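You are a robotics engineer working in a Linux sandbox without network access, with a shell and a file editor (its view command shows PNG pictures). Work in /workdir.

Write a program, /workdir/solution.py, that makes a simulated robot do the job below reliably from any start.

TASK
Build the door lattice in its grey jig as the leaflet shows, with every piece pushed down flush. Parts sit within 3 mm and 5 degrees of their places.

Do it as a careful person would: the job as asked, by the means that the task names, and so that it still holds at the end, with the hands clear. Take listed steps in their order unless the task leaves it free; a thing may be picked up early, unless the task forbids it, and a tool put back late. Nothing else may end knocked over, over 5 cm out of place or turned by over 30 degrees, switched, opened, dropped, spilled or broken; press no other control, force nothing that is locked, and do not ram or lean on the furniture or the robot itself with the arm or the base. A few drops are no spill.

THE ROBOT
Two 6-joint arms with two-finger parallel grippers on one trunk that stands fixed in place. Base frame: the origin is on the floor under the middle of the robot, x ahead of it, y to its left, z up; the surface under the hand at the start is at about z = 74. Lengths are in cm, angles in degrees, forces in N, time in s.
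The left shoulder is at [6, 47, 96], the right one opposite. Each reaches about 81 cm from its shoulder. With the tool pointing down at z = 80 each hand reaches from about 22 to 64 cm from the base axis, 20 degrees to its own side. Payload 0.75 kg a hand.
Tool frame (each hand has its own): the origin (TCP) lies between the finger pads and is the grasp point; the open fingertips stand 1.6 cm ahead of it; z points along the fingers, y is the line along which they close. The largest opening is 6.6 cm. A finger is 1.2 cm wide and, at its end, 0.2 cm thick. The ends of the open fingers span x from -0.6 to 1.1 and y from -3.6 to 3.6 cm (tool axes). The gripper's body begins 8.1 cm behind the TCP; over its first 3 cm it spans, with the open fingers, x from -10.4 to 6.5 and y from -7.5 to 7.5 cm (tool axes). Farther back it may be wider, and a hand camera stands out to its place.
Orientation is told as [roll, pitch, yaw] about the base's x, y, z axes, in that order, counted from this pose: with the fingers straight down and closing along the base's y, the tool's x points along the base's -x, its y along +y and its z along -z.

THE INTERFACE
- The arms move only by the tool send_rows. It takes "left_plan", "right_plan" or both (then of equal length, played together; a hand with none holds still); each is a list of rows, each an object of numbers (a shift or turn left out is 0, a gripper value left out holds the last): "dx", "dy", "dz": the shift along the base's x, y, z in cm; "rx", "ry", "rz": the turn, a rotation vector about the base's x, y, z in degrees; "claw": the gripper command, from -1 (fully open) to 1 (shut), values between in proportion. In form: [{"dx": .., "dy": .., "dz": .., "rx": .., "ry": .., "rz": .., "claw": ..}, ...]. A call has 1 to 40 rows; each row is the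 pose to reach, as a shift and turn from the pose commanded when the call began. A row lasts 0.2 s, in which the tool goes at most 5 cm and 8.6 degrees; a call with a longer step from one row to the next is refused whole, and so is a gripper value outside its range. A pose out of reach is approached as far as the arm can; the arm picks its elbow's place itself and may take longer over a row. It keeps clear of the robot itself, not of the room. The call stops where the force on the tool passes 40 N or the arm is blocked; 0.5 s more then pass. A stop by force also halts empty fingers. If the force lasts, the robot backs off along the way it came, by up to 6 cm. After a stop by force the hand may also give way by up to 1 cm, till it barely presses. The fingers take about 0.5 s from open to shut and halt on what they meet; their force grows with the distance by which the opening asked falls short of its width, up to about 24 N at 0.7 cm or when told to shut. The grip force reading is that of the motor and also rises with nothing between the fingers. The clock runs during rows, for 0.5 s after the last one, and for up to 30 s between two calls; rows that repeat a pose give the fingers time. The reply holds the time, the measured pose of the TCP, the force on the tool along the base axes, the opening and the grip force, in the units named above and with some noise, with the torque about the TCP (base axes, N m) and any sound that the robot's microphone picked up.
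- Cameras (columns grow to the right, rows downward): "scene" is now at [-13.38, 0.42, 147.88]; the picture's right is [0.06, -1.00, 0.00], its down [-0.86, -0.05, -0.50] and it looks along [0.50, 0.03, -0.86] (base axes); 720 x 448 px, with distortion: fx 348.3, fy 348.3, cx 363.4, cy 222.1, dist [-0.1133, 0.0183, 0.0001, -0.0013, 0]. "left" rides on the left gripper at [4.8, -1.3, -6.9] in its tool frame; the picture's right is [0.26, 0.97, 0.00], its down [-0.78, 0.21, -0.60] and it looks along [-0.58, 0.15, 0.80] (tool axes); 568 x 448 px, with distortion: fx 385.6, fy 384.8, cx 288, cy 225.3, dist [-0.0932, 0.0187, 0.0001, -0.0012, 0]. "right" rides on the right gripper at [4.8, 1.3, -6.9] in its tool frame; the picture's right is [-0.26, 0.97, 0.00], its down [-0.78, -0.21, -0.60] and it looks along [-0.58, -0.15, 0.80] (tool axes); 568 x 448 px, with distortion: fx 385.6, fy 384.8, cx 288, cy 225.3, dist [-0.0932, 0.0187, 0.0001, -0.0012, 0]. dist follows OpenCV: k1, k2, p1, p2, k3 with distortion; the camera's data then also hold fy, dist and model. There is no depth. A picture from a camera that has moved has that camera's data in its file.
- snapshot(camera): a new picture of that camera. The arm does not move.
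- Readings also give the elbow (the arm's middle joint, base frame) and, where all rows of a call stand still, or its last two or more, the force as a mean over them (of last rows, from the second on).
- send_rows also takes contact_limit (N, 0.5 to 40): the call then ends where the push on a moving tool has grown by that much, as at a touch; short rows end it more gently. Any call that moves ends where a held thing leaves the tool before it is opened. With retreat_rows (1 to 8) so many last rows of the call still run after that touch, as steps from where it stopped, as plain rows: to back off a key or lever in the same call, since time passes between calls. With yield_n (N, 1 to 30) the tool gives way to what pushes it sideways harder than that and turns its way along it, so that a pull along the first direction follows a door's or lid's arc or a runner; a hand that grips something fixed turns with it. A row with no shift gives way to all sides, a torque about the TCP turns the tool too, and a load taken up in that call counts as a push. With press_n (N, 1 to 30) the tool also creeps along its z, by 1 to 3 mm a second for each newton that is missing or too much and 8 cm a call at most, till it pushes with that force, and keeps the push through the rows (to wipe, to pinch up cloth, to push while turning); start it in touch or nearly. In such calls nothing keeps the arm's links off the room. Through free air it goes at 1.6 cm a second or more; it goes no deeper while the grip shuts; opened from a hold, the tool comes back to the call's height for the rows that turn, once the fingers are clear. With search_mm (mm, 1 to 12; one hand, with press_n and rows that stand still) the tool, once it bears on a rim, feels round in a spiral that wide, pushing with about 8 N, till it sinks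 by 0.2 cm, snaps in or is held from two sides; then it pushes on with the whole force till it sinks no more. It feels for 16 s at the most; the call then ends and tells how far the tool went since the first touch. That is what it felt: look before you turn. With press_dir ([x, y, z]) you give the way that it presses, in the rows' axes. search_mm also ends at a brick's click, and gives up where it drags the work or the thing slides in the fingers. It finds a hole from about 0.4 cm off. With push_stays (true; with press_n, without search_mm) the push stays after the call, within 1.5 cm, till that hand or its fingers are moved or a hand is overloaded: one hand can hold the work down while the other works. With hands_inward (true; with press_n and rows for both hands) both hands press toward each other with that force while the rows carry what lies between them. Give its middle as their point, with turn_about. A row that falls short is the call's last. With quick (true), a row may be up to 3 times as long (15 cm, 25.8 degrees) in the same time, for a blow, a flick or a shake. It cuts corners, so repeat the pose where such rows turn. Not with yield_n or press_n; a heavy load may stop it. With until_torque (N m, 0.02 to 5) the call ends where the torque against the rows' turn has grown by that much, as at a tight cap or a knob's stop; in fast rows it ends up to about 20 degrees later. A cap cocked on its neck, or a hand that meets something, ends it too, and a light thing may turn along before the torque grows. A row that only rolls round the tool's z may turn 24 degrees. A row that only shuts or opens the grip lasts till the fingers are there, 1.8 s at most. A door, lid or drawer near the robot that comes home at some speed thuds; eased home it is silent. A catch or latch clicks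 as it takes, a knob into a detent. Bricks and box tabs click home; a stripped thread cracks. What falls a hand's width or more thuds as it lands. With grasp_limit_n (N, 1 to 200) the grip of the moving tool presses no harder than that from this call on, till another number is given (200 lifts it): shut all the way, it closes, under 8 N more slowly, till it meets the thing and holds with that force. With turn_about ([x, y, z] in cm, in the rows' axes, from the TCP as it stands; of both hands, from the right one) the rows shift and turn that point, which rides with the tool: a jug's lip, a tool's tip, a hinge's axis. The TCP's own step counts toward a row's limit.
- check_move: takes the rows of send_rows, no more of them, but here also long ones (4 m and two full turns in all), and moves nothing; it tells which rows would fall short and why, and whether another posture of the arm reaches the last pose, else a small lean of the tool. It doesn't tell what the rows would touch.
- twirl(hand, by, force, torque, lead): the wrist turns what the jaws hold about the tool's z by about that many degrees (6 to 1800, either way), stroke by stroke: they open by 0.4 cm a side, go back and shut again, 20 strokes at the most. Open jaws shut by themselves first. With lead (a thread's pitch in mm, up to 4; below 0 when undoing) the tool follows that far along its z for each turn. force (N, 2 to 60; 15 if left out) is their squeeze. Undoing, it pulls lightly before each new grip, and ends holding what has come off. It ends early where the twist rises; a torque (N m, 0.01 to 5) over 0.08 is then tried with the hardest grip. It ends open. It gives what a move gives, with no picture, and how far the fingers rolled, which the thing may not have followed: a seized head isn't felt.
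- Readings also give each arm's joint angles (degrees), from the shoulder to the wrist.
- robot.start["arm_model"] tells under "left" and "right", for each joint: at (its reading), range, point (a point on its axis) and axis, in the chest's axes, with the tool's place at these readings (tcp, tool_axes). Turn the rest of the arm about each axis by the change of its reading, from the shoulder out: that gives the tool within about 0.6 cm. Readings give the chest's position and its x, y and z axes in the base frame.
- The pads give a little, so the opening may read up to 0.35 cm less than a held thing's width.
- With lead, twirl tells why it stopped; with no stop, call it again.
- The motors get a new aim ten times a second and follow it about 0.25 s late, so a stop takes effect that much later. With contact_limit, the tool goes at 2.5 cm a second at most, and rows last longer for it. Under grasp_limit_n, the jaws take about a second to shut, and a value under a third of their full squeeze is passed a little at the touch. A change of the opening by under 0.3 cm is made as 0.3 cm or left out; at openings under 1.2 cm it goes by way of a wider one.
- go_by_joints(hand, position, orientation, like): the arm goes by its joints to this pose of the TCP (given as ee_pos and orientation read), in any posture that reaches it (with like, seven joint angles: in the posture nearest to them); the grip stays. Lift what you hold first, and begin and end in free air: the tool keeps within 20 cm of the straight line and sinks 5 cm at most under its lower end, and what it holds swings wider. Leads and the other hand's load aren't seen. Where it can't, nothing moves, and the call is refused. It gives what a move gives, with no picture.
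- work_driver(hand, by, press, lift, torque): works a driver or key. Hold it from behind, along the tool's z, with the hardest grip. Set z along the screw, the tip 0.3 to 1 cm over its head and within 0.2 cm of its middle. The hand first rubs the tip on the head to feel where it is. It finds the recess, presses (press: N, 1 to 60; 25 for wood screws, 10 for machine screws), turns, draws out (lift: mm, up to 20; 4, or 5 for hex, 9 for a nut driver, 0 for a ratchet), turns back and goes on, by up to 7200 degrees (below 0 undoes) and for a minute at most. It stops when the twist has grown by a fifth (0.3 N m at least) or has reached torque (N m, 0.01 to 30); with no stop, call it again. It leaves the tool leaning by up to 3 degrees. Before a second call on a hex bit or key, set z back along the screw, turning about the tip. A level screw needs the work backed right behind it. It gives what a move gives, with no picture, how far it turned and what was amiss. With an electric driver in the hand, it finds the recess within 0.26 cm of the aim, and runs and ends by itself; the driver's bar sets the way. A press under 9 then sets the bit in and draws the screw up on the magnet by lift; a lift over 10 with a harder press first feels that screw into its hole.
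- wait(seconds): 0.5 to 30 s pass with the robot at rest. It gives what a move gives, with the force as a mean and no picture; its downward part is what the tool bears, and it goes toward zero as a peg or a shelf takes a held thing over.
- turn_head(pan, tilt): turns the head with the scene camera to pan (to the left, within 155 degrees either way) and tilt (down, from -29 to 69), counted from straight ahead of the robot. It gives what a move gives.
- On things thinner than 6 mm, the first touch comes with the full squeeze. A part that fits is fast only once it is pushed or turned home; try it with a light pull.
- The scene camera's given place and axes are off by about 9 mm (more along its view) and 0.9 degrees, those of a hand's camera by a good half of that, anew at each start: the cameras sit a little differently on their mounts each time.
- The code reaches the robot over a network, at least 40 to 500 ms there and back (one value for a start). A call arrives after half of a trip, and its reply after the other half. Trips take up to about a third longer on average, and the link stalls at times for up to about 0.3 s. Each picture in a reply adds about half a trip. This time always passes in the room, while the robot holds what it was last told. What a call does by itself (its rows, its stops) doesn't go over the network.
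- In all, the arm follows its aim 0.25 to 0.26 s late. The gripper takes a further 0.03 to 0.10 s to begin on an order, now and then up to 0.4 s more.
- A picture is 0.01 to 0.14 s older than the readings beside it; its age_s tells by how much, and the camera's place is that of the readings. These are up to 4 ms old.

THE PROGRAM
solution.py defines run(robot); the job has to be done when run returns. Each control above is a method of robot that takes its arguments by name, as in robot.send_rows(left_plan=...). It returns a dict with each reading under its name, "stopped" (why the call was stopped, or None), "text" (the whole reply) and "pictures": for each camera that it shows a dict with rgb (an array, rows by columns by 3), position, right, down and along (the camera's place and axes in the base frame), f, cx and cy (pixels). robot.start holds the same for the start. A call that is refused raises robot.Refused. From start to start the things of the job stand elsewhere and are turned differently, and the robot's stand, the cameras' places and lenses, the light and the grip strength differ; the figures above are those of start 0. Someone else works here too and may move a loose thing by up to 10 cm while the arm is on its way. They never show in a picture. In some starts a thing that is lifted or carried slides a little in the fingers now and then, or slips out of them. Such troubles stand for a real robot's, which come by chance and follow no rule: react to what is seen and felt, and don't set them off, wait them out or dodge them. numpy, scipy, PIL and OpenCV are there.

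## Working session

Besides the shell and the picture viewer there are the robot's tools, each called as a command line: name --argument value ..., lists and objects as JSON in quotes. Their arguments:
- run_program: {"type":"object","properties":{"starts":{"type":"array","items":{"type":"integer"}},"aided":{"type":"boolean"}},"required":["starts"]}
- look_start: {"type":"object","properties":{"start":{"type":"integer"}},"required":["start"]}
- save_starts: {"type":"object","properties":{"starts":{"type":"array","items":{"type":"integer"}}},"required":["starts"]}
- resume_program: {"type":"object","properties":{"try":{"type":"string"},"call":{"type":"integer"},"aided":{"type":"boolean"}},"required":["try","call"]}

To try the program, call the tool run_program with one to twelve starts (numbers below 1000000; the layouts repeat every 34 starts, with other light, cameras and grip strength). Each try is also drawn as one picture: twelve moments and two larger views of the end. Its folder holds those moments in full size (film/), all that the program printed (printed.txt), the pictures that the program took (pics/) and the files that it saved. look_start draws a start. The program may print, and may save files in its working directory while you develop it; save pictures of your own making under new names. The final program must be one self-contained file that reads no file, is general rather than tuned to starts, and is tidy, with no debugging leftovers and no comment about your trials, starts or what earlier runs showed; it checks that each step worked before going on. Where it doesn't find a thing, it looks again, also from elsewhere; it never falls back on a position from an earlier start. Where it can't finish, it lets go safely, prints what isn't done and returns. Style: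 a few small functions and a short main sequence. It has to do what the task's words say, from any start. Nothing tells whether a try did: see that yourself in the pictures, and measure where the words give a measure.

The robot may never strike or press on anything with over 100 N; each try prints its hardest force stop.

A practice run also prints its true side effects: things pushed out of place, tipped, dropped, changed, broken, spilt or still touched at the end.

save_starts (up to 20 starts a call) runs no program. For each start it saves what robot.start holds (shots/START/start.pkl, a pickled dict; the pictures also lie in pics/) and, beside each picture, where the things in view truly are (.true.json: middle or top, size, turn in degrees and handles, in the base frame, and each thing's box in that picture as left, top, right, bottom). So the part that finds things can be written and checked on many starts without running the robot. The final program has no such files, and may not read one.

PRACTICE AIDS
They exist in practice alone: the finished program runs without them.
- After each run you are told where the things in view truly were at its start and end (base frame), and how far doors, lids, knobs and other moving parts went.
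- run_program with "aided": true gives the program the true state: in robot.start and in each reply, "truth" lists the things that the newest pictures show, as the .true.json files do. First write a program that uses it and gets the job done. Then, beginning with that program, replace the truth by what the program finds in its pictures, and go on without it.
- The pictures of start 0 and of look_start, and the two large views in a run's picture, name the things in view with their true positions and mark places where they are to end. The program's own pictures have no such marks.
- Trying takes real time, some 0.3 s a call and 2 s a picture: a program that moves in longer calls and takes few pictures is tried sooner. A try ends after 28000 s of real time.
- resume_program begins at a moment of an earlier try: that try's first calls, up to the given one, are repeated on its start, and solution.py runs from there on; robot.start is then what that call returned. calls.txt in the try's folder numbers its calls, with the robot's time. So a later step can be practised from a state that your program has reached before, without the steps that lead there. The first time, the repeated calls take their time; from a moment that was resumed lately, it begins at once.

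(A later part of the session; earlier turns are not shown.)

View /workdir/tmp/s.png

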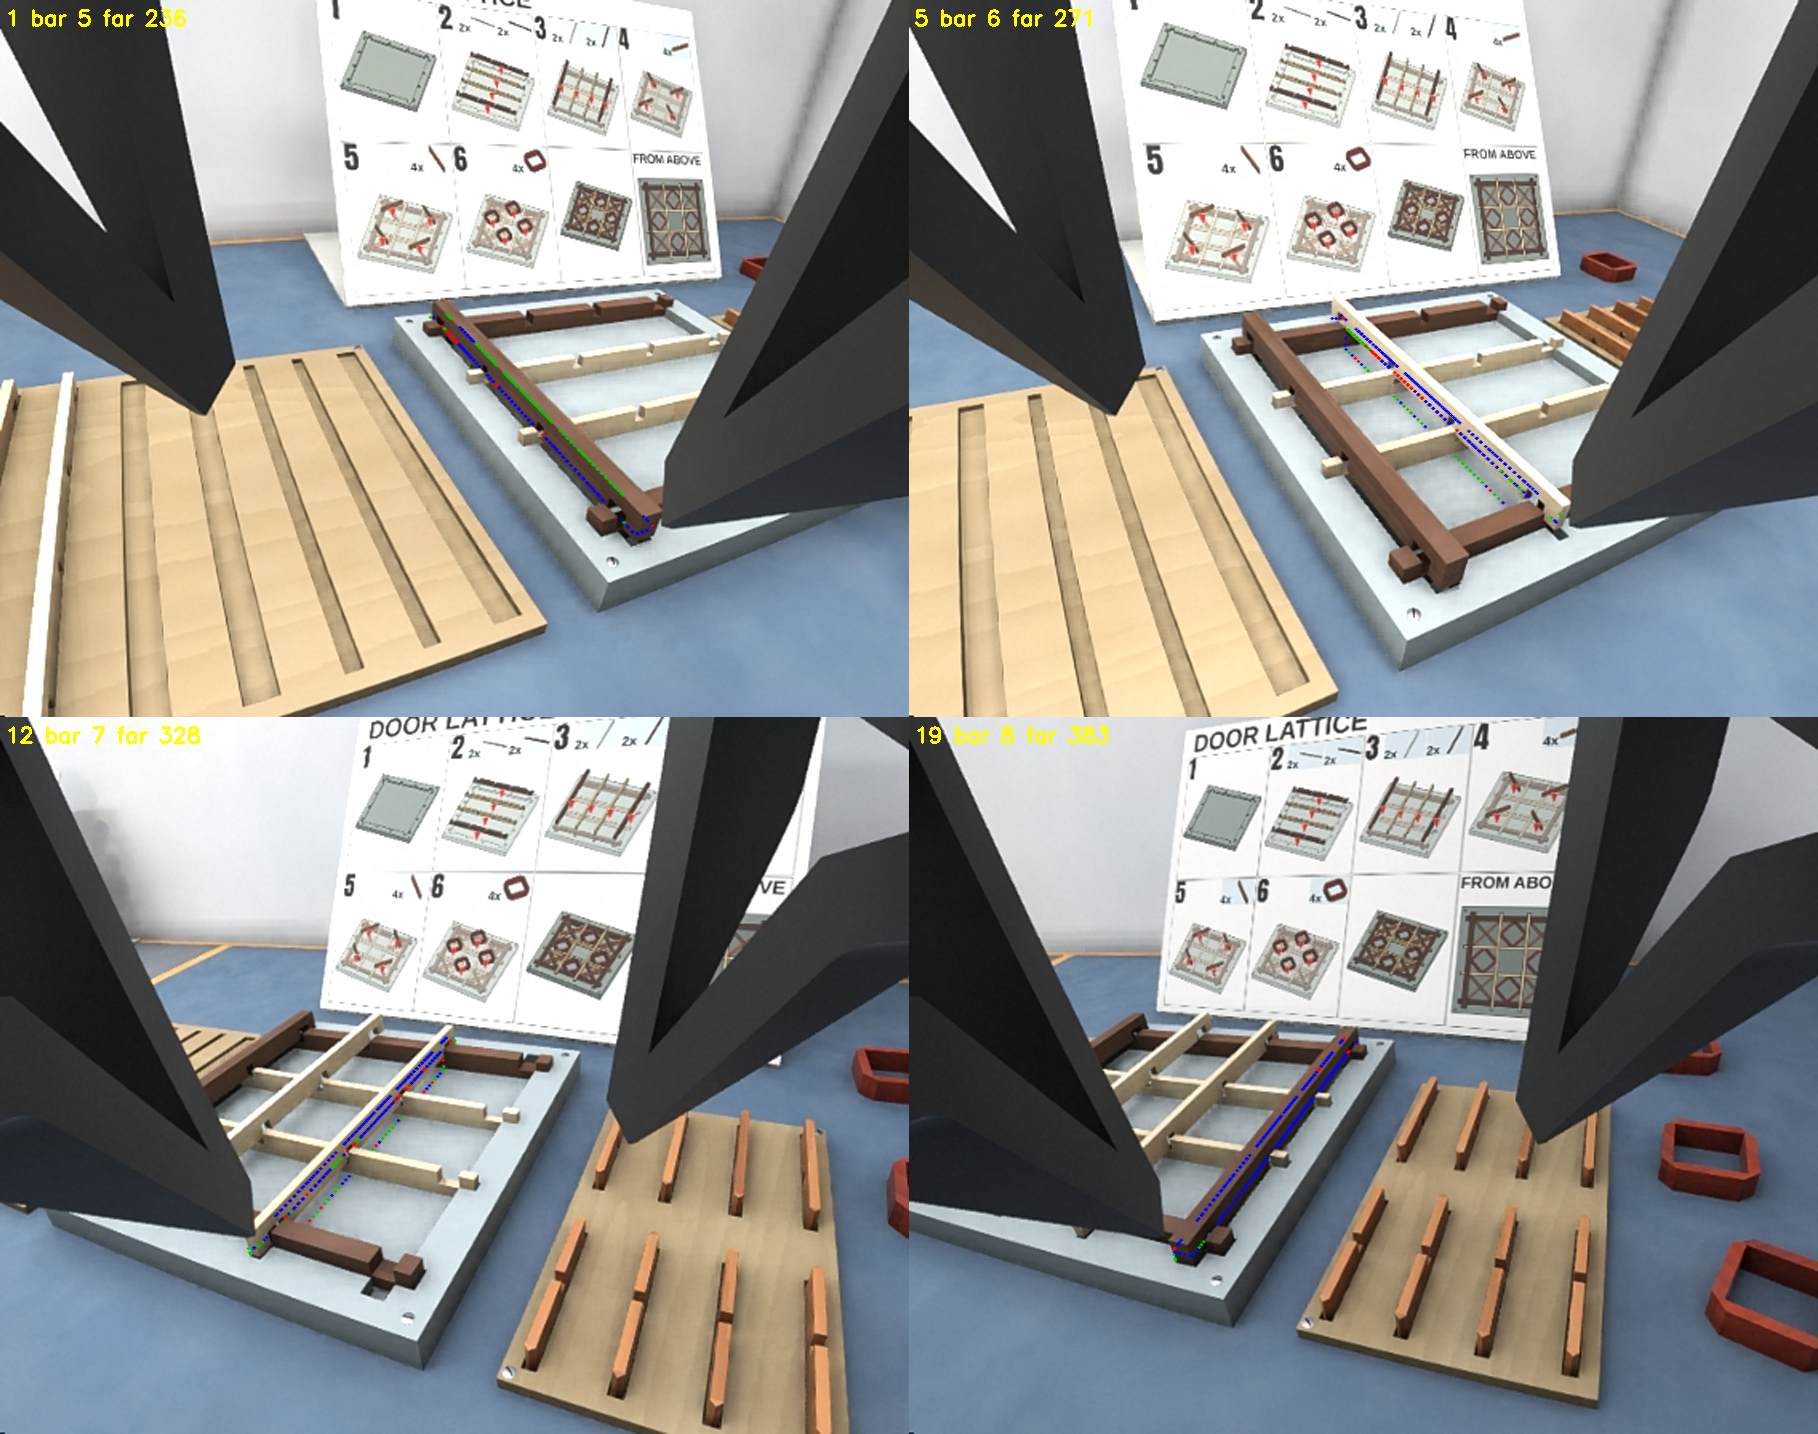

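```bash
cd /workdir && ls -la . src dev && wc -l src/*.py && cat src/10_geom.py src/30_arm.py
```

```text
.:
total 96
drwxr-xr-x 10 agent agent  4096 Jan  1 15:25 .
drwxr-xr-x 22 root  root   4096 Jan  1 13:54 ..
drwxr-xr-x  2 agent agent  4096 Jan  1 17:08 __pycache__
drwxr-xr-x  2 agent agent  4096 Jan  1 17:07 dev
drwxr-xr-x  2 agent agent  4096 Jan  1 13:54 pics
drwxr-xr-x 31 agent agent  4096 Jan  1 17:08 runs
drwxr-xr-x 22 agent agent  4096 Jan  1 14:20 shots
-rw-r--r--  1 agent agent 55084 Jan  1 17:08 solution.py
drwxr-xr-x  2 agent agent  4096 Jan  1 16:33 src
drwxr-xr-x  3 agent agent  4096 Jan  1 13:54 start0
drwxr-xr-x  2 agent agent  4096 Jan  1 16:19 tmp

dev:
total 196
drwxr-xr-x  2 agent agent 4096 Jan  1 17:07 .
drwxr-xr-x 10 agent agent 4096 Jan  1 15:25 ..
-rw-r--r--  1 agent agent 1517 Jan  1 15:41 a10.py
-rw-r--r--  1 agent agent 1032 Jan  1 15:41 a11.py
-rw-r--r--  1 agent agent  620 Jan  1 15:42 a12.py
-rw-r--r--  1 agent agent  774 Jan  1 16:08 a13.py
-rw-r--r--  1 agent agent  505 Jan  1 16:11 a14.py
-rw-r--r--  1 agent agent 1275 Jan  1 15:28 a5.py
-rw-r--r--  1 agent agent 3025 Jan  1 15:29 a6.py
-rw-r--r--  1 agent agent 1043 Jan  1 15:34 a7.py
-rw-r--r--  1 agent agent  472 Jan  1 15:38 a8.py
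-rw-r--r--  1 agent agent  882 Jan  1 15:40 a9.py
-rw-r--r--  1 agent agent  584 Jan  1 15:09 an1.py
-rw-r--r--  1 agent agent  976 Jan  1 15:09 an2.py
-rw-r--r--  1 agent agent  543 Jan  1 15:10 an3.py
-rw-r--r--  1 agent agent 3506 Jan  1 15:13 an4.py
-rw-r--r--  1 agent agent 1701 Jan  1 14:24 base0.py
-rw-r--r--  1 agent agent 3061 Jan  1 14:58 base1.py
-rw-r--r--  1 agent agent 1230 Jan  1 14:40 cam.py
-rw-r--r--  1 agent agent 1233 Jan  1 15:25 e1.py
-rw-r--r--  1 agent agent  923 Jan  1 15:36 e2.py
-rw-r--r--  1 agent agent  797 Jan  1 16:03 e3.py
-rw-r--r--  1 agent agent  686 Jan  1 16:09 e4.py
-rw-r--r--  1 agent agent 1549 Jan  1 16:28 e5.py
-rw-r--r--  1 agent agent 1571 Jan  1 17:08 e6.py
-rw-r--r--  1 agent agent  851 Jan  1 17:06 e7.py
-rw-r--r--  1 agent agent 5763 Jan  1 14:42 edge.py
-rw-r--r--  1 agent agent 2863 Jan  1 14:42 fit1.py
-rw-r--r--  1 agent agent 1016 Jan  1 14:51 fit2.py
-rw-r--r--  1 agent agent 4359 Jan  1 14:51 fit3.py
-rw-r--r--  1 agent agent 1435 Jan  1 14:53 fit4.py
-rw-r--r--  1 agent agent 1790 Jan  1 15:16 fit5.py
-rw-r--r--  1 agent agent 1742 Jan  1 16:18 fr.py
-rw-r--r--  1 agent agent 1103 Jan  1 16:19 fr2.py
-rw-r--r--  1 agent agent 1583 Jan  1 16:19 fr3.py
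-rw-r--r--  1 agent agent 2558 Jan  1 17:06 hook.py
-rw-r--r--  1 agent agent 1673 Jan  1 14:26 kin.py
-rw-r--r--  1 agent agent 1258 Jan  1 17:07 m1.py
-rw-r--r--  1 agent agent  673 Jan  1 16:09 mk.py
-rwxr-xr-x  1 agent agent  107 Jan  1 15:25 mk.sh
-rw-r--r--  1 agent agent 1932 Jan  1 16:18 mont.py
-rw-r--r--  1 agent agent 1863 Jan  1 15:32 p1.py
-rw-r--r--  1 agent agent  941 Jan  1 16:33 p2.py
-rw-r--r--  1 agent agent  610 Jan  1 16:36 seen.py
-rw-r--r--  1 agent agent  624 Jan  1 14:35 showlog.py
-rw-r--r--  1 agent agent 1458 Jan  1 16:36 util.py
-rw-r--r--  1 agent agent 1361 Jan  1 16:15 zoom.py

src:
total 64
drwxr-xr-x  2 agent agent  4096 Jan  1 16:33 .
drwxr-xr-x 10 agent agent  4096 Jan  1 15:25 ..
-rw-r--r--  1 agent agent  7927 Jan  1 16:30 10_geom.py
-rw-r--r--  1 agent agent 11727 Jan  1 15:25 20_vision.py
-rw-r--r--  1 agent agent 10130 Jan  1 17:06 30_arm.py
-rw-r--r--  1 agent agent  3286 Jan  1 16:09 40_survey.py
-rw-r--r--  1 agent agent  4356 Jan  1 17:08 50_holds.py
-rw-r--r--  1 agent agent  2685 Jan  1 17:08 60_bench.py
-rw-r--r--  1 agent agent  4917 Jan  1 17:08 70_moves.py
  204 src/10_geom.py
  223 src/20_vision.py
  208 src/30_arm.py
   64 src/40_survey.py
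   85 src/50_holds.py
   61 src/60_bench.py
  119 src/70_moves.py
  964 total
"""Builds the door lattice in its jig.

Lengths are in cm and angles in degrees. Poses are 4 x 4 matrices in the jig's frame: its origin
is the middle of the jig at the height of the rim, x points away from the robot and y to its left.
"""
import cv2
import numpy as np
from scipy.optimize import least_squares
from scipy.spatial.transform import Rotation

inv, norm = np.linalg.inv, np.linalg.norm


class Trouble(Exception):
    """A step did not work out."""


# ------------------------------------------------------------------------------------ poses

def pose(x=0.0, y=0.0, z=0.0, rx=0.0, ry=0.0, rz=0.0):
    """A shift and a turn, the turn given as a rotation vector."""
    T = np.eye(4)
    T[:3, :3] = cv2.Rodrigues(np.radians([rx, ry, rz]).astype(float))[0]
    T[:3, 3] = x, y, z
    return T


def frame(axes, origin):
    T = np.eye(4)
    T[:3, :3] = Rotation.from_matrix(axes).as_matrix()
    T[:3, 3] = origin
    return T


def six(T):
    """The six numbers from which pose() makes T."""
    return np.r_[T[:3, 3], Rotation.from_matrix(T[:3, :3]).as_rotvec(degrees=True)]


def change(A, B):
    """The shift and the turn from A to B, along the outer axes."""
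    return np.r_[B[:3, 3] - A[:3, 3], six(B @ inv(A))[3:]]


def changed(A, step):
    B = pose(0, 0, 0, *step[3:]) @ A
    B[:3, 3] = A[:3, 3] + step[:3]
    return B


def carry(T, points):
    return np.asarray(points, float) @ T[:3, :3].T + T[:3, 3]


def raised(T, height):
    return pose(z=height) @ T


def unit(v):
    return v / np.maximum(norm(v, axis=-1, keepdims=True), 1e-9)


def heading(v):
    return np.degrees(np.arctan2(v[1], v[0]))


# ------------------------------------------------------------------------------------ shapes

COLOUR = {'jig': (205, 215, 220), 'mat': (100, 125, 165), 'tray': (200, 170, 125),
          'dark': (135, 85, 70), 'light': (255, 240, 205), 'strip': (220, 140, 90),
          'ring': (165, 60, 50), 'robot': (20, 20, 20)}
HEIGHT = 1.6
FLOOR, TABLE, GROOVE = -0.9, -2.1, -1.8
INNER, OUTER, CELL = 3.3, 10.2, 6.6
WIDTH = {'dark': 1.2, 'light': 0.6, 'strip': 0.5, 'ring': 5.0}
LENGTH = {'dark': 23.6, 'light': 23.6, 'strip': 8.37, 'ring': 5.0}
PLAY = 0.04
TIP = np.array([0.34, 0.0, 1.57])


def ring_of(outline, z):
    return np.c_[outline, np.full(len(outline), z)]


def oblong(x0, x1, y0, y1):
    return np.array([[x0, y0], [x1, y0], [x1, y1], [x0, y1]], float)


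def prism(outline, z0, z1, turn=0):
    return carry(pose(rz=turn), [ring_of(outline, z0), ring_of(outline, z1)])


def box(x0, x1, y0, y1, z0, z1, turn=0):
    return prism(oblong(x0, x1, y0, y1), z0, z1, turn)


class Shape:
    """Convex blocks of one colour, each given by the corners of its two end faces."""

    def __init__(self, colour, blocks):
        self.colour = np.array(COLOUR[colour], float)
        self.blocks = blocks
        self.planes, edges = [], []
        for low, high in blocks:
            low_next, high_next = np.roll(low, -1, 0), np.roll(high, -1, 0)
            ends = [np.cross(face[1] - face[0], face[2] - face[1]) for face in (low, high)]
            normals = unit(np.r_[np.cross(high_next - low, high - low_next), ends])
            points = np.r_[(low + high_next) / 2, low[:1], high[:1]]
            normals *= np.sign(((points - np.r_[low, high].mean(0)) * normals).sum(1))[:, None]
            self.planes.append((normals, (normals * points).sum(1)))
            edges += [*zip(low, low_next), *zip(high, high_next), *zip(low, high)]
        self.edges = np.array(edges)


def lap_cuts():
    """Where the laps of a bar, and the pockets of the jig, begin and end."""
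    half = [OUTER + 0.6 + PLAY, OUTER - 0.6 - PLAY, INNER + 0.3 + PLAY, INNER - 0.3 - PLAY]
    return [-c for c in half] + half[::-1]


def jig_shape():
    cuts = lap_cuts()
    blocks = [box(-13.2, 13.2, -13.2, 13.2, TABLE, FLOOR)]
    for turn in (0, 90, 180, 270):
        blocks += [box(11.86, 13.2, -13.2, 13.2, TABLE, 0, turn),
                   box(cuts[7], 13.2, cuts[7], 13.2, TABLE, 0, turn)]
        blocks += [box(10.88, 12, cuts[i], cuts[i + 1], FLOOR, 0, turn) for i in (1, 3, 5)]
    return Shape('jig', blocks)


def lap_level(laps_up):
    return (-HEIGHT / 2, 0) if laps_up else (0, HEIGHT / 2)


def bar_shape(kind, laps_up):
    w, end = WIDTH[kind] / 2, LENGTH[kind] / 2
    cuts = [-end, *lap_cuts(), end]
    return Shape(kind, [box(-end, end, -w, w, *lap_level(laps_up))] +
                 [box(cuts[i], cuts[i + 1], -w, w, -HEIGHT / 2, HEIGHT / 2) for i in range(0, 10, 2)])


def strip_shape(laps_up):
    w, end = WIDTH['strip'] / 2, LENGTH['strip'] / 2
    half = [[w + PLAY, -w], [end - w, -w], [end, 0], [end - w, w], [w + PLAY, w]]
    return Shape('strip', [box(-1, 1, -w, w, *lap_level(laps_up))] +
                 [prism(half, -HEIGHT / 2, HEIGHT / 2, turn) for turn in (0, 180)])


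def ring_shape(out=WIDTH['ring'] / 2, wall=0.6, flats=5.92):
    cut, hole = flats / 2 ** 0.5 - out, out - wall
    mitre = (cut + out) / 2
    side = [[hole, -hole], [mitre, -mitre], [out, -cut], [out, cut], [mitre, mitre], [hole, hole]]
    return Shape('ring', [prism(side, -HEIGHT / 2, HEIGHT / 2, turn) for turn in (0, 90, 180, 270)])


def finger_blocks(margin=0.0):
    """The finger on the tool's +y side, as it stands when shut: its point, its middle and its root."""
    grow = margin * np.array([-1, 1, -1, 1])
    tip, neck, waist, root = (ring_of(oblong(*np.array(sides) + grow), z) for *sides, z in (
        (-0.14, 0.84, -0.01, 0.165, 1.53 + margin), (-1.3, 1.43, 0.32, 1.65, -1.5),
        (-2.0, 2.3, 0.42, 2.4, -2.6), (-3.0, 2.85, 0.55, 2.8, -4.0)))
    tip[1:3] += 0.029 * (tip - neck)[1:3]
    return [(tip, neck), (neck, waist), (waist, root), box(-3.0, 2.85, 0.55, 2.8, -8, -4.0)]


TRAYS = [(-13.2, 12.2, 16.03, 43.43), (-12.77, 9.37, -29.5, -16.47)]
BENCH = [(jig_shape(), np.eye(4)),
         (Shape('tray', [box(*tray, TABLE, -1.4) for tray in TRAYS]), np.eye(4)),
         (Shape('mat', [box(-200, 200, -200, 200, TABLE - 1, TABLE)]), np.eye(4))]
FINGER_POINT, FINGER_SHADE = Shape('robot', finger_blocks()[:1]), Shape('robot', finger_blocks(0.06))
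PALM = Shape('robot', [box(-2.7, 2.7, -7.7, 7.7, -11.3, -8), box(-3, 3, -3, 3, -23, -11),
                       box(-10.6, -3, -2.5, 2.5, -16.5, -10.3), box(2.7, 6.7, -2.5, 2.5, -9.3, -5.9)])


class Piece:
    """A piece of the lattice: x runs along it, z up, and its origin is its middle."""

    def __init__(self, name, kind, laps_up, at):
        self.name, self.kind, self.laps_up, self.at = name, kind, laps_up, at
        self.width, self.length = WIDTH[kind], LENGTH[kind]
        self.shape = (ring_shape() if kind == 'ring' else
                      strip_shape(laps_up) if kind == 'strip' else bar_shape(kind, laps_up))


def tray_pieces():
    """The bars and strips, each in its groove."""
    z = GROOVE + HEIGHT / 2
    bars = [Piece(f'bar {i + 1}', 'dark' if i % 4 in (0, 3) else 'light', i < 4, pose(-0.5, y, z))
            for i, y in enumerate((17.5, 21.03, 24.3, 27.83, 31.62, 35.15, 38.42, 41.96))]
    strips = [Piece(f'strip {i + 1}', 'strip', i < 4, pose(-7.7 if i < 4 else 4.3, -17.6 - 3.595 * (i % 4), z))
              for i in range(8)]
    return bars + strips


def leaflet():
    """The places of the pieces, in the order of the leaflet's steps, as (kind, laps up, pose)."""
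    z = FLOOR + HEIGHT / 2
    lines = [('dark', OUTER), ('light', INNER), ('light', -INNER), ('dark', -OUTER)]
    corners = [(x, y) for x in (CELL, -CELL) for y in (CELL, -CELL)]
    return ([(kind, True, pose(x, 0, z, rz=90)) for kind, x in lines] +
            [(kind, False, pose(0, y, z)) for kind, y in lines] +
            [('strip', True, pose(x, y, z, rz=heading((x, y)))) for x, y in corners] +
            [('strip', False, pose(x, y, z, rz=heading((x, y)) + 90)) for x, y in corners] +
            [('ring', True, pose(x, y, z, rz=45)) for x, y in ((CELL, 0), (0, CELL), (0, -CELL), (-CELL, 0))])


# ------------------------------------------------------------------------------------ the arms

DOWN = np.diag([-1.0, 1.0, -1.0, 1.0])
UPPER_ARM, FOREARM, HAND = (5.955, 0, 30), 30.0, 19.98
FULL_OPENING = 6.6
ROW_KEYS = ('dx', 'dy', 'dz', 'rx', 'ry', 'rz')
MODEL_SPREAD = np.r_[[2.5] * 6, 0.03, 0.15, [0.5] * 2, [2.0] * 3, 0.15, 0.15, [0.08] * 3, [0.4] * 3]
SOFTNESS = np.array([0.18, 0.18, 0.18, 0.87, 0.57, 2.0])
LOWEST_AIM, HIGHEST_AIM = [-174, -100, 13, -174, 4, -174], [174, 69.9, 176, 174, 125, 174]


def hand_pose(tip, yaw=0.0, lean=0.0, cross=0.0):
    """The tool with its fingertips at tip, turned by yaw, leaning ahead by lean and to its left by cross."""
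    return pose(*tip, rz=yaw) @ pose(rx=cross) @ pose(ry=-lean) @ DOWN @ pose(*-TIP)


def links(q):
    """Elbow, wrist and tool, seen from the shoulder, for the six joint angles."""
    elbow = pose(rz=q[0]) @ pose(ry=q[1]) @ pose(*UPPER_ARM, ry=q[2])
    wrist = elbow @ pose(z=FOREARM, rz=q[3])
    return elbow, wrist, wrist @ pose(ry=q[4]) @ pose(z=HAND, rz=q[5])


def joint_angles(tool):
    """The joint angles for a tool pose seen from the shoulder; the arm is stretched if it is too far."""
    wrist = tool[:3, 3] - HAND * tool[:3, 2]
    upper, crank = norm(UPPER_ARM), np.arctan2(UPPER_ARM[0], UPPER_ARM[2])
    bend = np.arccos(np.clip((wrist @ wrist - upper ** 2 - FOREARM ** 2) / (2 * upper * FOREARM), -1, 1))
    tilt = np.arctan2(norm(wrist[:2]), wrist[2]) - np.arctan2(FOREARM * np.sin(bend), upper + FOREARM * np.cos(bend))
    waist, shoulder, elbow = heading(wrist), np.degrees(tilt - crank), np.degrees(bend + crank)
    M = inv(pose(rz=waist) @ pose(ry=shoulder + elbow)) @ tool
    return np.array([waist, shoulder, elbow, heading(M[:2, 2]), np.degrees(np.arccos(np.clip(M[2, 2], -1, 1))),
                     heading((-M[2, 0], M[2, 1]))])


def slack(q):
    """How many degrees the arm stays inside the range in which it moves well."""
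    return min(70 - q[1], (q[2] - 18) / 2, 165 - q[2], 120 - abs(q[3]), (q[4] - 12) / 2, 120 - q[4], 168 - abs(q[5]))


def sag(q, softness):
    """How far shoulder, elbow and wrist give under the arm's own weight."""
    elbow, wrist, tool = links(q)
    hand = tool[:3, 3] - 9 * tool[:3, 2]
    out = pose(rz=q[0])[:3, 0]
    weight = np.cross(hand - wrist[:3, 3], (0, 0, -0.07))
    loads = (0.14 * wrist[:3, 3] @ out - 8, 0.11 * (wrist - elbow)[:3, 3] @ out - 3.3,
             weight @ wrist[:3, 2], weight @ wrist[:3, 1])
    return np.r_[0, softness * loads, 0]


def droop_and_friction(q):
    """How far each joint hangs from its aim, and how much farther friction holds it back."""
    load = sag(q, np.ones(4))
    return ([0, 1.467, 0.615, 0.03, -0.05, -0.05] + load * [0, 0.166, 0.132, 0.87, 0.565, 0],
            [0.28, 0.83, 0.37, 0.12, 0.06, 0.23] + load * [0, 0.052, 0, 0, 0.2, 0])


def fingers(tool, opening, finger=FINGER_SHADE):
    return [(finger, tool @ pose(y=opening / 2)), (finger, tool @ pose(y=-opening / 2) @ np.diag([1, -1, 1, 1]))]


class Arm:
    """One arm. Its joint readings are off, so it learns from its camera where its hand truly is."""

    def __init__(self, robot, side):
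        self.robot, self.side, self.sign = robot, side, 1 if side == 'left' else -1
        start = robot.start
        self.shoulder = np.add(start['chest position'], start['arm_model'][side]['point'][1]).round()
        self.note(start)
        self.aim, self.strain = self.q.copy(), np.zeros(6)
        self.given_camera = inv(self.read_tool(self.q)) @ View(start['pictures'][side]).read
        self.camera = self.given_camera
        self.jig, self.model, self.sightings = np.eye(4), np.zeros(len(MODEL_SPREAD)), []

    def note(self, reply):
        axes = Rotation.from_euler('xyz', reply[f'{self.side}_orientation'], degrees=True).as_matrix()
        self.q = joint_angles(frame(axes, reply[f'{self.side}_ee_pos'] - self.shoulder) @ DOWN)
        self.opening = reply[f'{self.side}_grip_width']

    def read_tool(self, q):
        return pose(*self.shoulder) @ links(q)[2]

    def mount(self, model):
        """The shoulder in the jig's frame."""
        return inv(self.jig) @ pose(*self.shoulder + model[10:13], *model[13:15])

    def tool(self, q=None, model=None):
        """Where the tool truly is, now or at other joint readings."""
        q, model = self.q if q is None else q, self.model if model is None else model
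        return self.mount(model) @ links(q + model[:6] + sag(q, model[6:10]))[2] @ pose(*model[15:])

    def joints(self, tool):
        """The joint readings at which the tool truly has this pose."""
        q = joint_angles(inv(self.mount(self.model)) @ tool @ inv(pose(*self.model[15:]))) - self.model[:6]
        return q - sag(q, self.model[6:10])

    def tip(self):
        return carry(self.tool(), TIP)

    def learn(self, view):
        """Fits the arm's errors to all that its camera has seen, this view included."""
        def residuals(model):
            return np.concatenate([change(self.tool(q, model), tool) / ([0.03] * 3 + [0.08] * 3)
                                   for q, tool in self.sightings] + [model / MODEL_SPREAD])

        self.sightings.append((self.q, view.at @ inv(self.camera)))
        self.model = least_squares(residuals, self.model, loss='soft_l1', f_scale=2, x_scale=MODEL_SPREAD, max_nfev=12).x

    def snapshot(self):
        """A new picture of the hand's camera, placed where the arm believes it is."""
        view = View(self.robot.snapshot(camera=self.side)['pictures'][self.side])
        view.at = self.tool() @ self.camera
        view.shades = fingers(self.tool(), self.opening)
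        return view

    def send(self, aims, opening=None, **options):
        """Plays rows of joint aims and notes where the arm got to."""
        rows = [self.aim]
        for aim in np.clip(aims, LOWEST_AIM, HIGHEST_AIM):
            step = change(self.read_tool(rows[-1]), self.read_tool(aim))
            rows += list(np.linspace(rows[-1], aim, int(max(norm(step[:3]) / 4, norm(step[3:]) / 7.5)) + 2)[1:])
        for first in range(1, len(rows), 40):
            start, batch = self.read_tool(self.aim), rows[first:first + 40]
            plan = [dict(zip(ROW_KEYS, change(start, self.read_tool(q)).tolist())) for q in batch]
            if opening is not None:
                plan[0]['claw'] = float(np.clip(1 - 2 * opening / FULL_OPENING, -1, 1))
            reply = self.robot.send_rows(**{f'{self.side}_plan': plan}, **options)
            self.note(reply)
            self.aim = self.q if reply['stopped'] else batch[-1]
            if reply['stopped']:
                raise Trouble(f'the {self.side} arm was stopped')

    def jump(self, tool):
        """Goes by the joints through free air; after it the aim is known exactly."""
        q = self.joints(tool)
        goal = self.read_tool(q)
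        angles = Rotation.from_matrix((goal @ DOWN)[:3, :3]).as_euler('xyz', degrees=True)
        self.note(self.robot.go_by_joints(hand=self.side, position=goal[:3, 3].tolist(), orientation=angles.tolist()))
        self.aim = q

    def in_reach(self, tool):
        """The pose, drawn toward the shoulder as far as it must be."""
        inward = unit((self.mount(self.model) - tool)[:3, 3] * [1, 1, 0])
        for _ in range(80):
            q = self.joints(tool)
            if q[1] < 70.2 and q[2] > 16:
                break
            tool = pose(*0.2 * inward) @ tool
        return tool

    def path(self, start, goal, pace):
        """Joint readings along the straight way of the fingertips, at about pace cm a row."""
        start, goal = start @ pose(*TIP), goal @ pose(*TIP)
        step = change(start, goal)
        count = int(np.ceil(max(norm(step[:3]) / pace, norm(step[3:]) / min(6, 4 * pace), 1)))
        return [self.joints(self.in_reach(changed(start, step * k / count) @ pose(*-TIP))) for k in range(1, count + 1)]

    def led(self, way, force=None):
        """Aims that run ahead of the joint readings in a way by as much as friction holds each joint back.

        With a force (N), they run farther ahead, so that the fingertips come to push like that."""
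        droop, friction = droop_and_friction(self.q)
        aims, last, strain = [], self.q, self.strain
        lead = np.clip((self.aim - strain + droop - last) / friction, -1, 1)
        self.strain = np.zeros(6) if force is None else SOFTNESS * self.torques(way[-1], force)
        for k, q in enumerate(way):
            droop, friction = droop_and_friction(q)
            lead, last = np.clip(lead + (q - last) / 0.04, -1, 1), q
            aims.append(q + lead * friction - droop + strain + (self.strain - strain) * min((k + 1) / min(len(way), 4), 1))
        return aims

    def torques(self, q, force):
        tips = [carry(self.tool(q + step), TIP) for step in np.r_[np.zeros((1, 6)), np.eye(6)] * np.degrees(0.001)]
        return 10 * (tips[1:] - tips[0]) @ force

    def move(self, *tools, pace=2.0, opening=None):
        """Moves through these poses, to within some millimetres."""
        way, start = [], self.tool()
        for tool in tools:
            way += self.path(start, tool, pace)
            start = tool
        self.send(self.led(way), opening)

    def grip(self, opening, rows=3, **options):
        self.send([self.aim] * rows, opening, **options)

    def settle(self, tool, within=0.1, tries=4):
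        """Comes down on a pose in free air, and sets the fingertips right by the readings."""
        shift = np.zeros(3)
        for _ in range(tries):
            self.move(pose(*shift) @ raised(tool, 0.3), pose(*shift) @ tool, pace=0.15)
            miss = self.tip() - carry(tool, TIP)
            print('      settle', miss)  # DEBUG
            if norm(miss * [1, 1, 0.7]) < within:
                break
            shift -= 0.5 * miss
        return norm(miss)

    def rest(self):
        """Takes the strain off the joints, so that they do not creep."""
        self.send([self.aim] * 2)

    def body(self):
        """The hand, as it hides things from the other cameras."""
        return fingers(self.tool(), self.opening) + [(PALM, self.tool())]
```

```bash
cd /workdir && cat src/50_holds.py src/60_bench.py src/70_moves.py
```

```text
# ------------------------------------------------------------------------------------ ways to hold

STOPOVERS = [(-19, 0, 90), (-20, 0, 0), (-20, 0, 45), (-20, 0, 135)]


class Hold:
    """A way to hold a piece, on its +x half: the tool's pose in the piece's frame, and the width between the pads."""

    def __init__(self, spot, yaw, lean, span, gap, depth, cost):
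        sine = np.sin(np.radians(lean))
        self.tool = hand_pose((*spot, HEIGHT / 2 - depth + 0.48 * sine), yaw, lean)
        self.span, self.gap, self.cost = span, gap, cost + (lean / 25) ** 2
        self.lengthwise = yaw % 180 == 90
        self.note = (*np.round(spot, 1).tolist(), yaw, lean, round(span, 2))  # DEBUG


def holds(piece):
    """Across the piece; or, with a finger in an upturned lap, along it, so that the hand may lean across."""
    strip = piece.kind == 'strip'
    for lean in (0, 10, 20, 25, 30, 34, 38, 41, 44):
        ahead = 0.45 * np.cos(np.radians(lean)) * min(lean / 20, 1)
        for way in (1, -1):
            if piece.kind == 'ring':
                for back in (0, 0.7, 1.3):
                    yield Hold((0, -way * back), 90 * way, lean, piece.width, 1.4, 1.05, back)
                continue
            for x in (1.3, 2.0, 2.7) if strip else (0, 1.5, 5.2, 6.7, 8.0):
                yield Hold((x, 0), 90 - 90 * way, lean, piece.width, 1.2, 1.05, x / (3 if strip else 6))
            if piece.laps_up:
                start, end = (piece.width / 2 + PLAY if strip else lap_cuts()[-1]), piece.length / 2
                yield Hold(((start + end) / 2, way * ahead), 90 * way, lean, end - start, 0.2 if strip else 0.7, 0.7, 10)


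def askew(piece, along=0.0, aside=0.0, up=0.0, swing=0.0, tilt=0.0, roll=0.0):
    """A pose close to a place. Its far end may swing aside and tilt up by some more cm; it rolls on a bottom edge."""
    end, edge = pose(piece.length / 2), pose(0, np.sign(roll) * piece.width / 2, -HEIGHT / 2)
    pitch, yaw = np.degrees([tilt / piece.length, -swing / piece.length])
    return pose(along, aside, up) @ end @ pose(ry=pitch, rz=yaw) @ inv(end) @ edge @ pose(rx=-roll) @ inv(edge)


def room(arm, tool):
    """How far inside its range the arm is at a pose, or less than nothing if its camera would touch down."""
    x, y, z = carry(tool, (6.5, 0, -5.7))
    ground = 0.7 if max(abs(x), abs(y)) < 15.5 else -0.2 if x > -15.5 else TABLE + HEIGHT
    return slack(arm.joints(tool)) if z > ground + 0.25 else -1


class Leg:
    """One trip of a piece in one hand."""

    def __init__(self, cost=np.inf, arm=None, hold=None, source=None, goal=None, last=False):
        self.cost, self.arm, self.hold, self.source, self.goal, self.last = cost, arm, hold, source, goal, last


def best_leg(arms, piece, source, goal, last):
    """The cheapest arm and hold that reach a piece at both poses."""
    turns = [pose(rz=turn) for turn in range(0, 360, 90 if piece.kind == 'ring' else 180)]
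    ends = [np.eye(4)] if not last else [pose(z=0.7)]
    if last and piece.length < 10:
        ends.append(askew(piece, up=1.0, tilt=0.9))
    best = Leg()
    for hold in sorted(holds(piece), key=lambda hold: hold.cost):
        for arm in arms if hold.cost < best.cost else ():
            def strain(at, offsets):
                least = min(room(arm, at @ offset @ hold.tool) for offset in offsets)
                return 4 / (least + 1) + abs(arm.joints(at @ hold.tool)[5]) / 150 if least > 0 else np.inf

            first, start = min(((strain(source @ turn, [np.eye(4)]), k) for k, turn in enumerate(turns)))
            for turn in turns if first < np.inf else ():
                cost = hold.cost + first + strain(goal @ turn, ends)
                if cost < best.cost:
                    best = Leg(cost, arm, hold, source @ turns[start], goal @ turn, last)
    return best


def next_leg(arms, piece):
    """Who carries the piece next, how, and where to: to its place, or to the mat for another hold."""
    legs = [best_leg(arms, piece, piece.at, piece.place, True)]
    for x, y, yaw in STOPOVERS[:4 if piece.kind == 'strip' else 1] if legs[0].cost > 7 else ():
        stop = pose(x, y, TABLE + HEIGHT / 2, rz=yaw)
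        legs.append(best_leg(arms, piece, piece.at, stop, False))
        legs[-1].cost += 3 + best_leg(arms, piece, stop, piece.place, True).cost
    return min(legs, key=lambda leg: leg.cost)


# ------------------------------------------------------------------------------------ the bench

CARRY_LEVEL = 3.0


class Bench:
    """The two arms and what they know of the pieces."""

    def __init__(self, robot):
        self.robot = robot
        self.arms = [Arm(robot, 'left'), Arm(robot, 'right')]
        self.pieces = tray_pieces()

    def things(self, but=None):
        return BENCH + [(piece.shape, piece.at) for piece in self.pieces if piece is not but]

    def other(self, arm):
        return self.arms[arm is self.arms[0]]

    def park(self, arm):
        arm.move(raised(arm.tool(), max(10 - arm.tip()[2], 0)), hand_pose((-20, 36 * arm.sign, 18), -20 * arm.sign), pace=3)

    def survey(self):
        for arm in self.arms:
            arm.jump(hand_pose((36, 38 * arm.sign, 96), -20 * arm.sign))
        self.robot.turn_head(pan=0, tilt=48)
        jig = find_jig(View(self.robot.snapshot(camera='scene')['pictures']['scene']), self.things())
        for arm in self.arms:
            arm.jig = jig
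            calibrate(arm, self.things())
            self.park(arm)

    def watch(self, arm, point):
        """Turns a free hand's camera on a point, from far enough to leave the other hand room."""
        way = (point - arm.mount(arm.model)[:3, 3]) * [1, 1, 0]
        tip = point * [1, 1, 0] - 25 * unit(way) + [0, 0, 15]
        arm.move(raised(arm.tool(), max(8 - arm.tip()[2], 0)), hand_pose(tip, heading(way), 24), pace=3, opening=FULL_OPENING)

    def look(self, arm, piece=None):
        """A picture from a hand, with its camera placed by the things that are known."""
        arm.rest()
        view = arm.snapshot()
        shades = view.shades + self.other(arm).body()
        view.shades = shades + ([(piece.shape, piece.at)] if piece else [])
        first = view.at  # DEBUG
        share = fit_camera(view, self.things(piece), (0.04,) * 3 + (0.1,) * 3, (3, 2))
        print('    look', arm.side, round(share, 2), six(inv(first) @ view.at))  # DEBUG
        view.shades = shades
        return view

    def measure(self, piece, arms, spread):
        """Finds the piece near where it should be; gives the share of its edges that show."""
        views = [self.look(arm, piece) for arm in arms]
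        things, first = self.things(piece), piece.at
        piece.at = search_shape(views, things, piece.shape, piece.at, np.array(spread))
        piece.at, share = fit_shape(views, things, piece.shape, piece.at, spread, (3, 2, 2))
        print('    measure', piece.name, round(share, 2), six(inv(first) @ piece.at), six(piece.at))  # DEBUG
        keep(piece.name, views, things + [(piece.shape, piece.at)])  # DEBUG
        return share


# ------------------------------------------------------------------------------------ handling a piece

class Grip:
    """A piece in a hand, on its way to the goal of a leg."""

    def __init__(self, piece, leg):
        self.piece, self.arm, self.hold, self.goal = piece, leg.arm, leg.hold, leg.goal
        self.held = inv(self.hold.tool)
        self.place = {}

    def take(self, source):
        """Closes the fingers on the piece and lifts it."""
        arm, hold = self.arm, self.hold
        grasp = source @ hold.tool
        arm.move(raised(grasp, 2), opening=hold.span + hold.gap)
        arm.settle(raised(grasp, 1.2), 0.08 if hold.gap < 1 else 0.2)
        arm.move(grasp, pace=0.2)
        print('      at grasp', six(inv(source) @ arm.tool() @ self.held))  # DEBUG
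        arm.grip(0, rows=5, grasp_limit_n=200)
        self.held = pose(*six(inv(arm.tool()) @ source @ hold.tool) * [1, 0, 1, 0, 1, 0]) @ self.held
        print('      gripped', arm.opening, six(inv(arm.tool()) @ source @ hold.tool))  # DEBUG
        arm.move(raised(arm.tool(), 1), pace=0.3)
        arm.move(raised(arm.tool(), CARRY_LEVEL - 1 - source[2, 3]), pace=1)

    def tool(self):
        return self.goal @ askew(self.piece, **self.place) @ inv(self.held)

    def offset(self):
        return six(inv(self.goal) @ self.arm.tool() @ self.held)

    def hover(self, **place):
        self.place = place
        self.arm.settle(self.tool(), 0.15)

    def go(self, push=(0, 0, 0), pace=0.15, **steps):
        """Steers the piece through places near its goal, pushing (along, aside, down); gives its height."""
        way = []
        for values in np.broadcast(*steps.values(), [0]):
            start = self.tool()
            self.place.update(zip(steps, values))
            way += self.arm.path(start, self.tool(), pace)
        self.arm.send(self.arm.led(way, self.goal[:3, :3] @ np.multiply(push, (1, 1, -1))))
        print('      go', *[f'{k}={np.array(v)}' for k, v in steps.items()], np.array(push), '->', self.offset())  # DEBUG
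        return self.offset()[2]

    def loosen(self):
        self.arm.grip(self.hold.span + 0.22)

    def shake_down(self):
        """Pushes the loose bar from side to side between the fingers, so that it drops where it fits."""
        self.go(up=0.3 - carry(self.goal @ inv(self.held), TIP)[2] + 0.48 * abs(self.hold.tool[2, 0]),
                aside=[0, 0.4, -0.4, 0.35, -0.35, 0], swing=[0, 0, 0, 0.2, 0.2, 0], pace=0.18)

    def let_go(self):
        self.arm.grip(self.hold.span + min(self.hold.gap, 0.5))
        self.arm.move(raised(self.arm.tool(), 2), pace=0.4)


def set_down(grip):
    grip.hover(up=0.4)
    grip.go(up=-0.15, pace=0.1)


def seat_lower_bar(grip):
    """One end drops in first; the bar is pushed home against it, always to the left, and the other end follows."""
    left = np.sign(grip.goal[1, 0])
    grip.hover(along=-0.25 * left, up=1.2)
    grip.loosen()
    grip.shake_down()
    grip.arm.grip(0, rows=5, grasp_limit_n=5)
    grip.go(along=[0.4 * left, 0.1 * left])
    grip.loosen()
    grip.shake_down()


def seat_far_bar(grip):
    """Held by one end, the bar feels for the far pocket first, then for the near one."""
    grip.hover(along=0.3, up=1.5, tilt=-0.2)
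    grip.go(up=1.4, swing=[0, 0.7, -0.7, 0.4, 0], tilt=[-0.9, -1.0, -1.2, -1.4, -1.4], pace=0.05)
    grip.go(along=-0.35, up=1.3, tilt=-1.3)
    for _ in range(4):
        if grip.go(up=0.3, tilt=-0.3, aside=[0, 0.6, -0.6, 0], swing=[0, -0.6, 0.6, 0]) < 0.25:
            break


def seat_upper_bar(grip):
    """Rolled on one edge, the bar enters the laps and lines them up; then it is slid along till it sinks."""
    left = np.sign(grip.goal[1, 1])
    grip.hover(along=-0.3, aside=-0.15 * left, up=1.8, roll=10 * left)
    grip.go((0, 0, 1.5), up=1.4)
    grip.go((0, 2 * left, 1.5), aside=0.15 * left)
    grip.go((0, left, 2), roll=0, up=1.1, pace=0.3)
    grip.go((0, 0, 2), up=0.8, aside=[0, -0.35 * left, 0.2 * left, 0])
    for _ in range(3):
        if grip.go((0, 0, 2), up=0.6, along=[0.4, -0.3, 0]) < 0.55:
            break
        grip.go((0, 0, 2), aside=[0.35, -0.35, 0.3, -0.3, 0], swing=[0.3, -0.3, -0.3, 0.3, 0])
    grip.loosen()
    grip.shake_down()


def seat_in_cell(grip):
    """The low end is pushed into a corner of the cell, which centres it; then the other end is lowered."""
    grip.hover(along=-0.35, up=1.9, tilt=0.85)
    grip.go(up=1.05)
    grip.go((1.5, 0, 0), along=0.1)
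    grip.go((1.5, 0, 0), tilt=0, pace=0.15)
    for _ in range(3):
        if grip.go((0, 0, 1), along=0, up=0.7) < 1.0:
            break
        grip.go((0, 0, 1), up=0.9, along=[0.3, 0.3, -0.3, 0, 0, 0], swing=[0.4, -0.4, 0, 0, 0, 0], aside=[0, 0, 0, 0.4, -0.4, 0])


def seating(piece, hold):
    if piece.length < 10:
        return seat_in_cell
    return seat_upper_bar if not piece.laps_up else seat_far_bar if hold.lengthwise else seat_lower_bar
```

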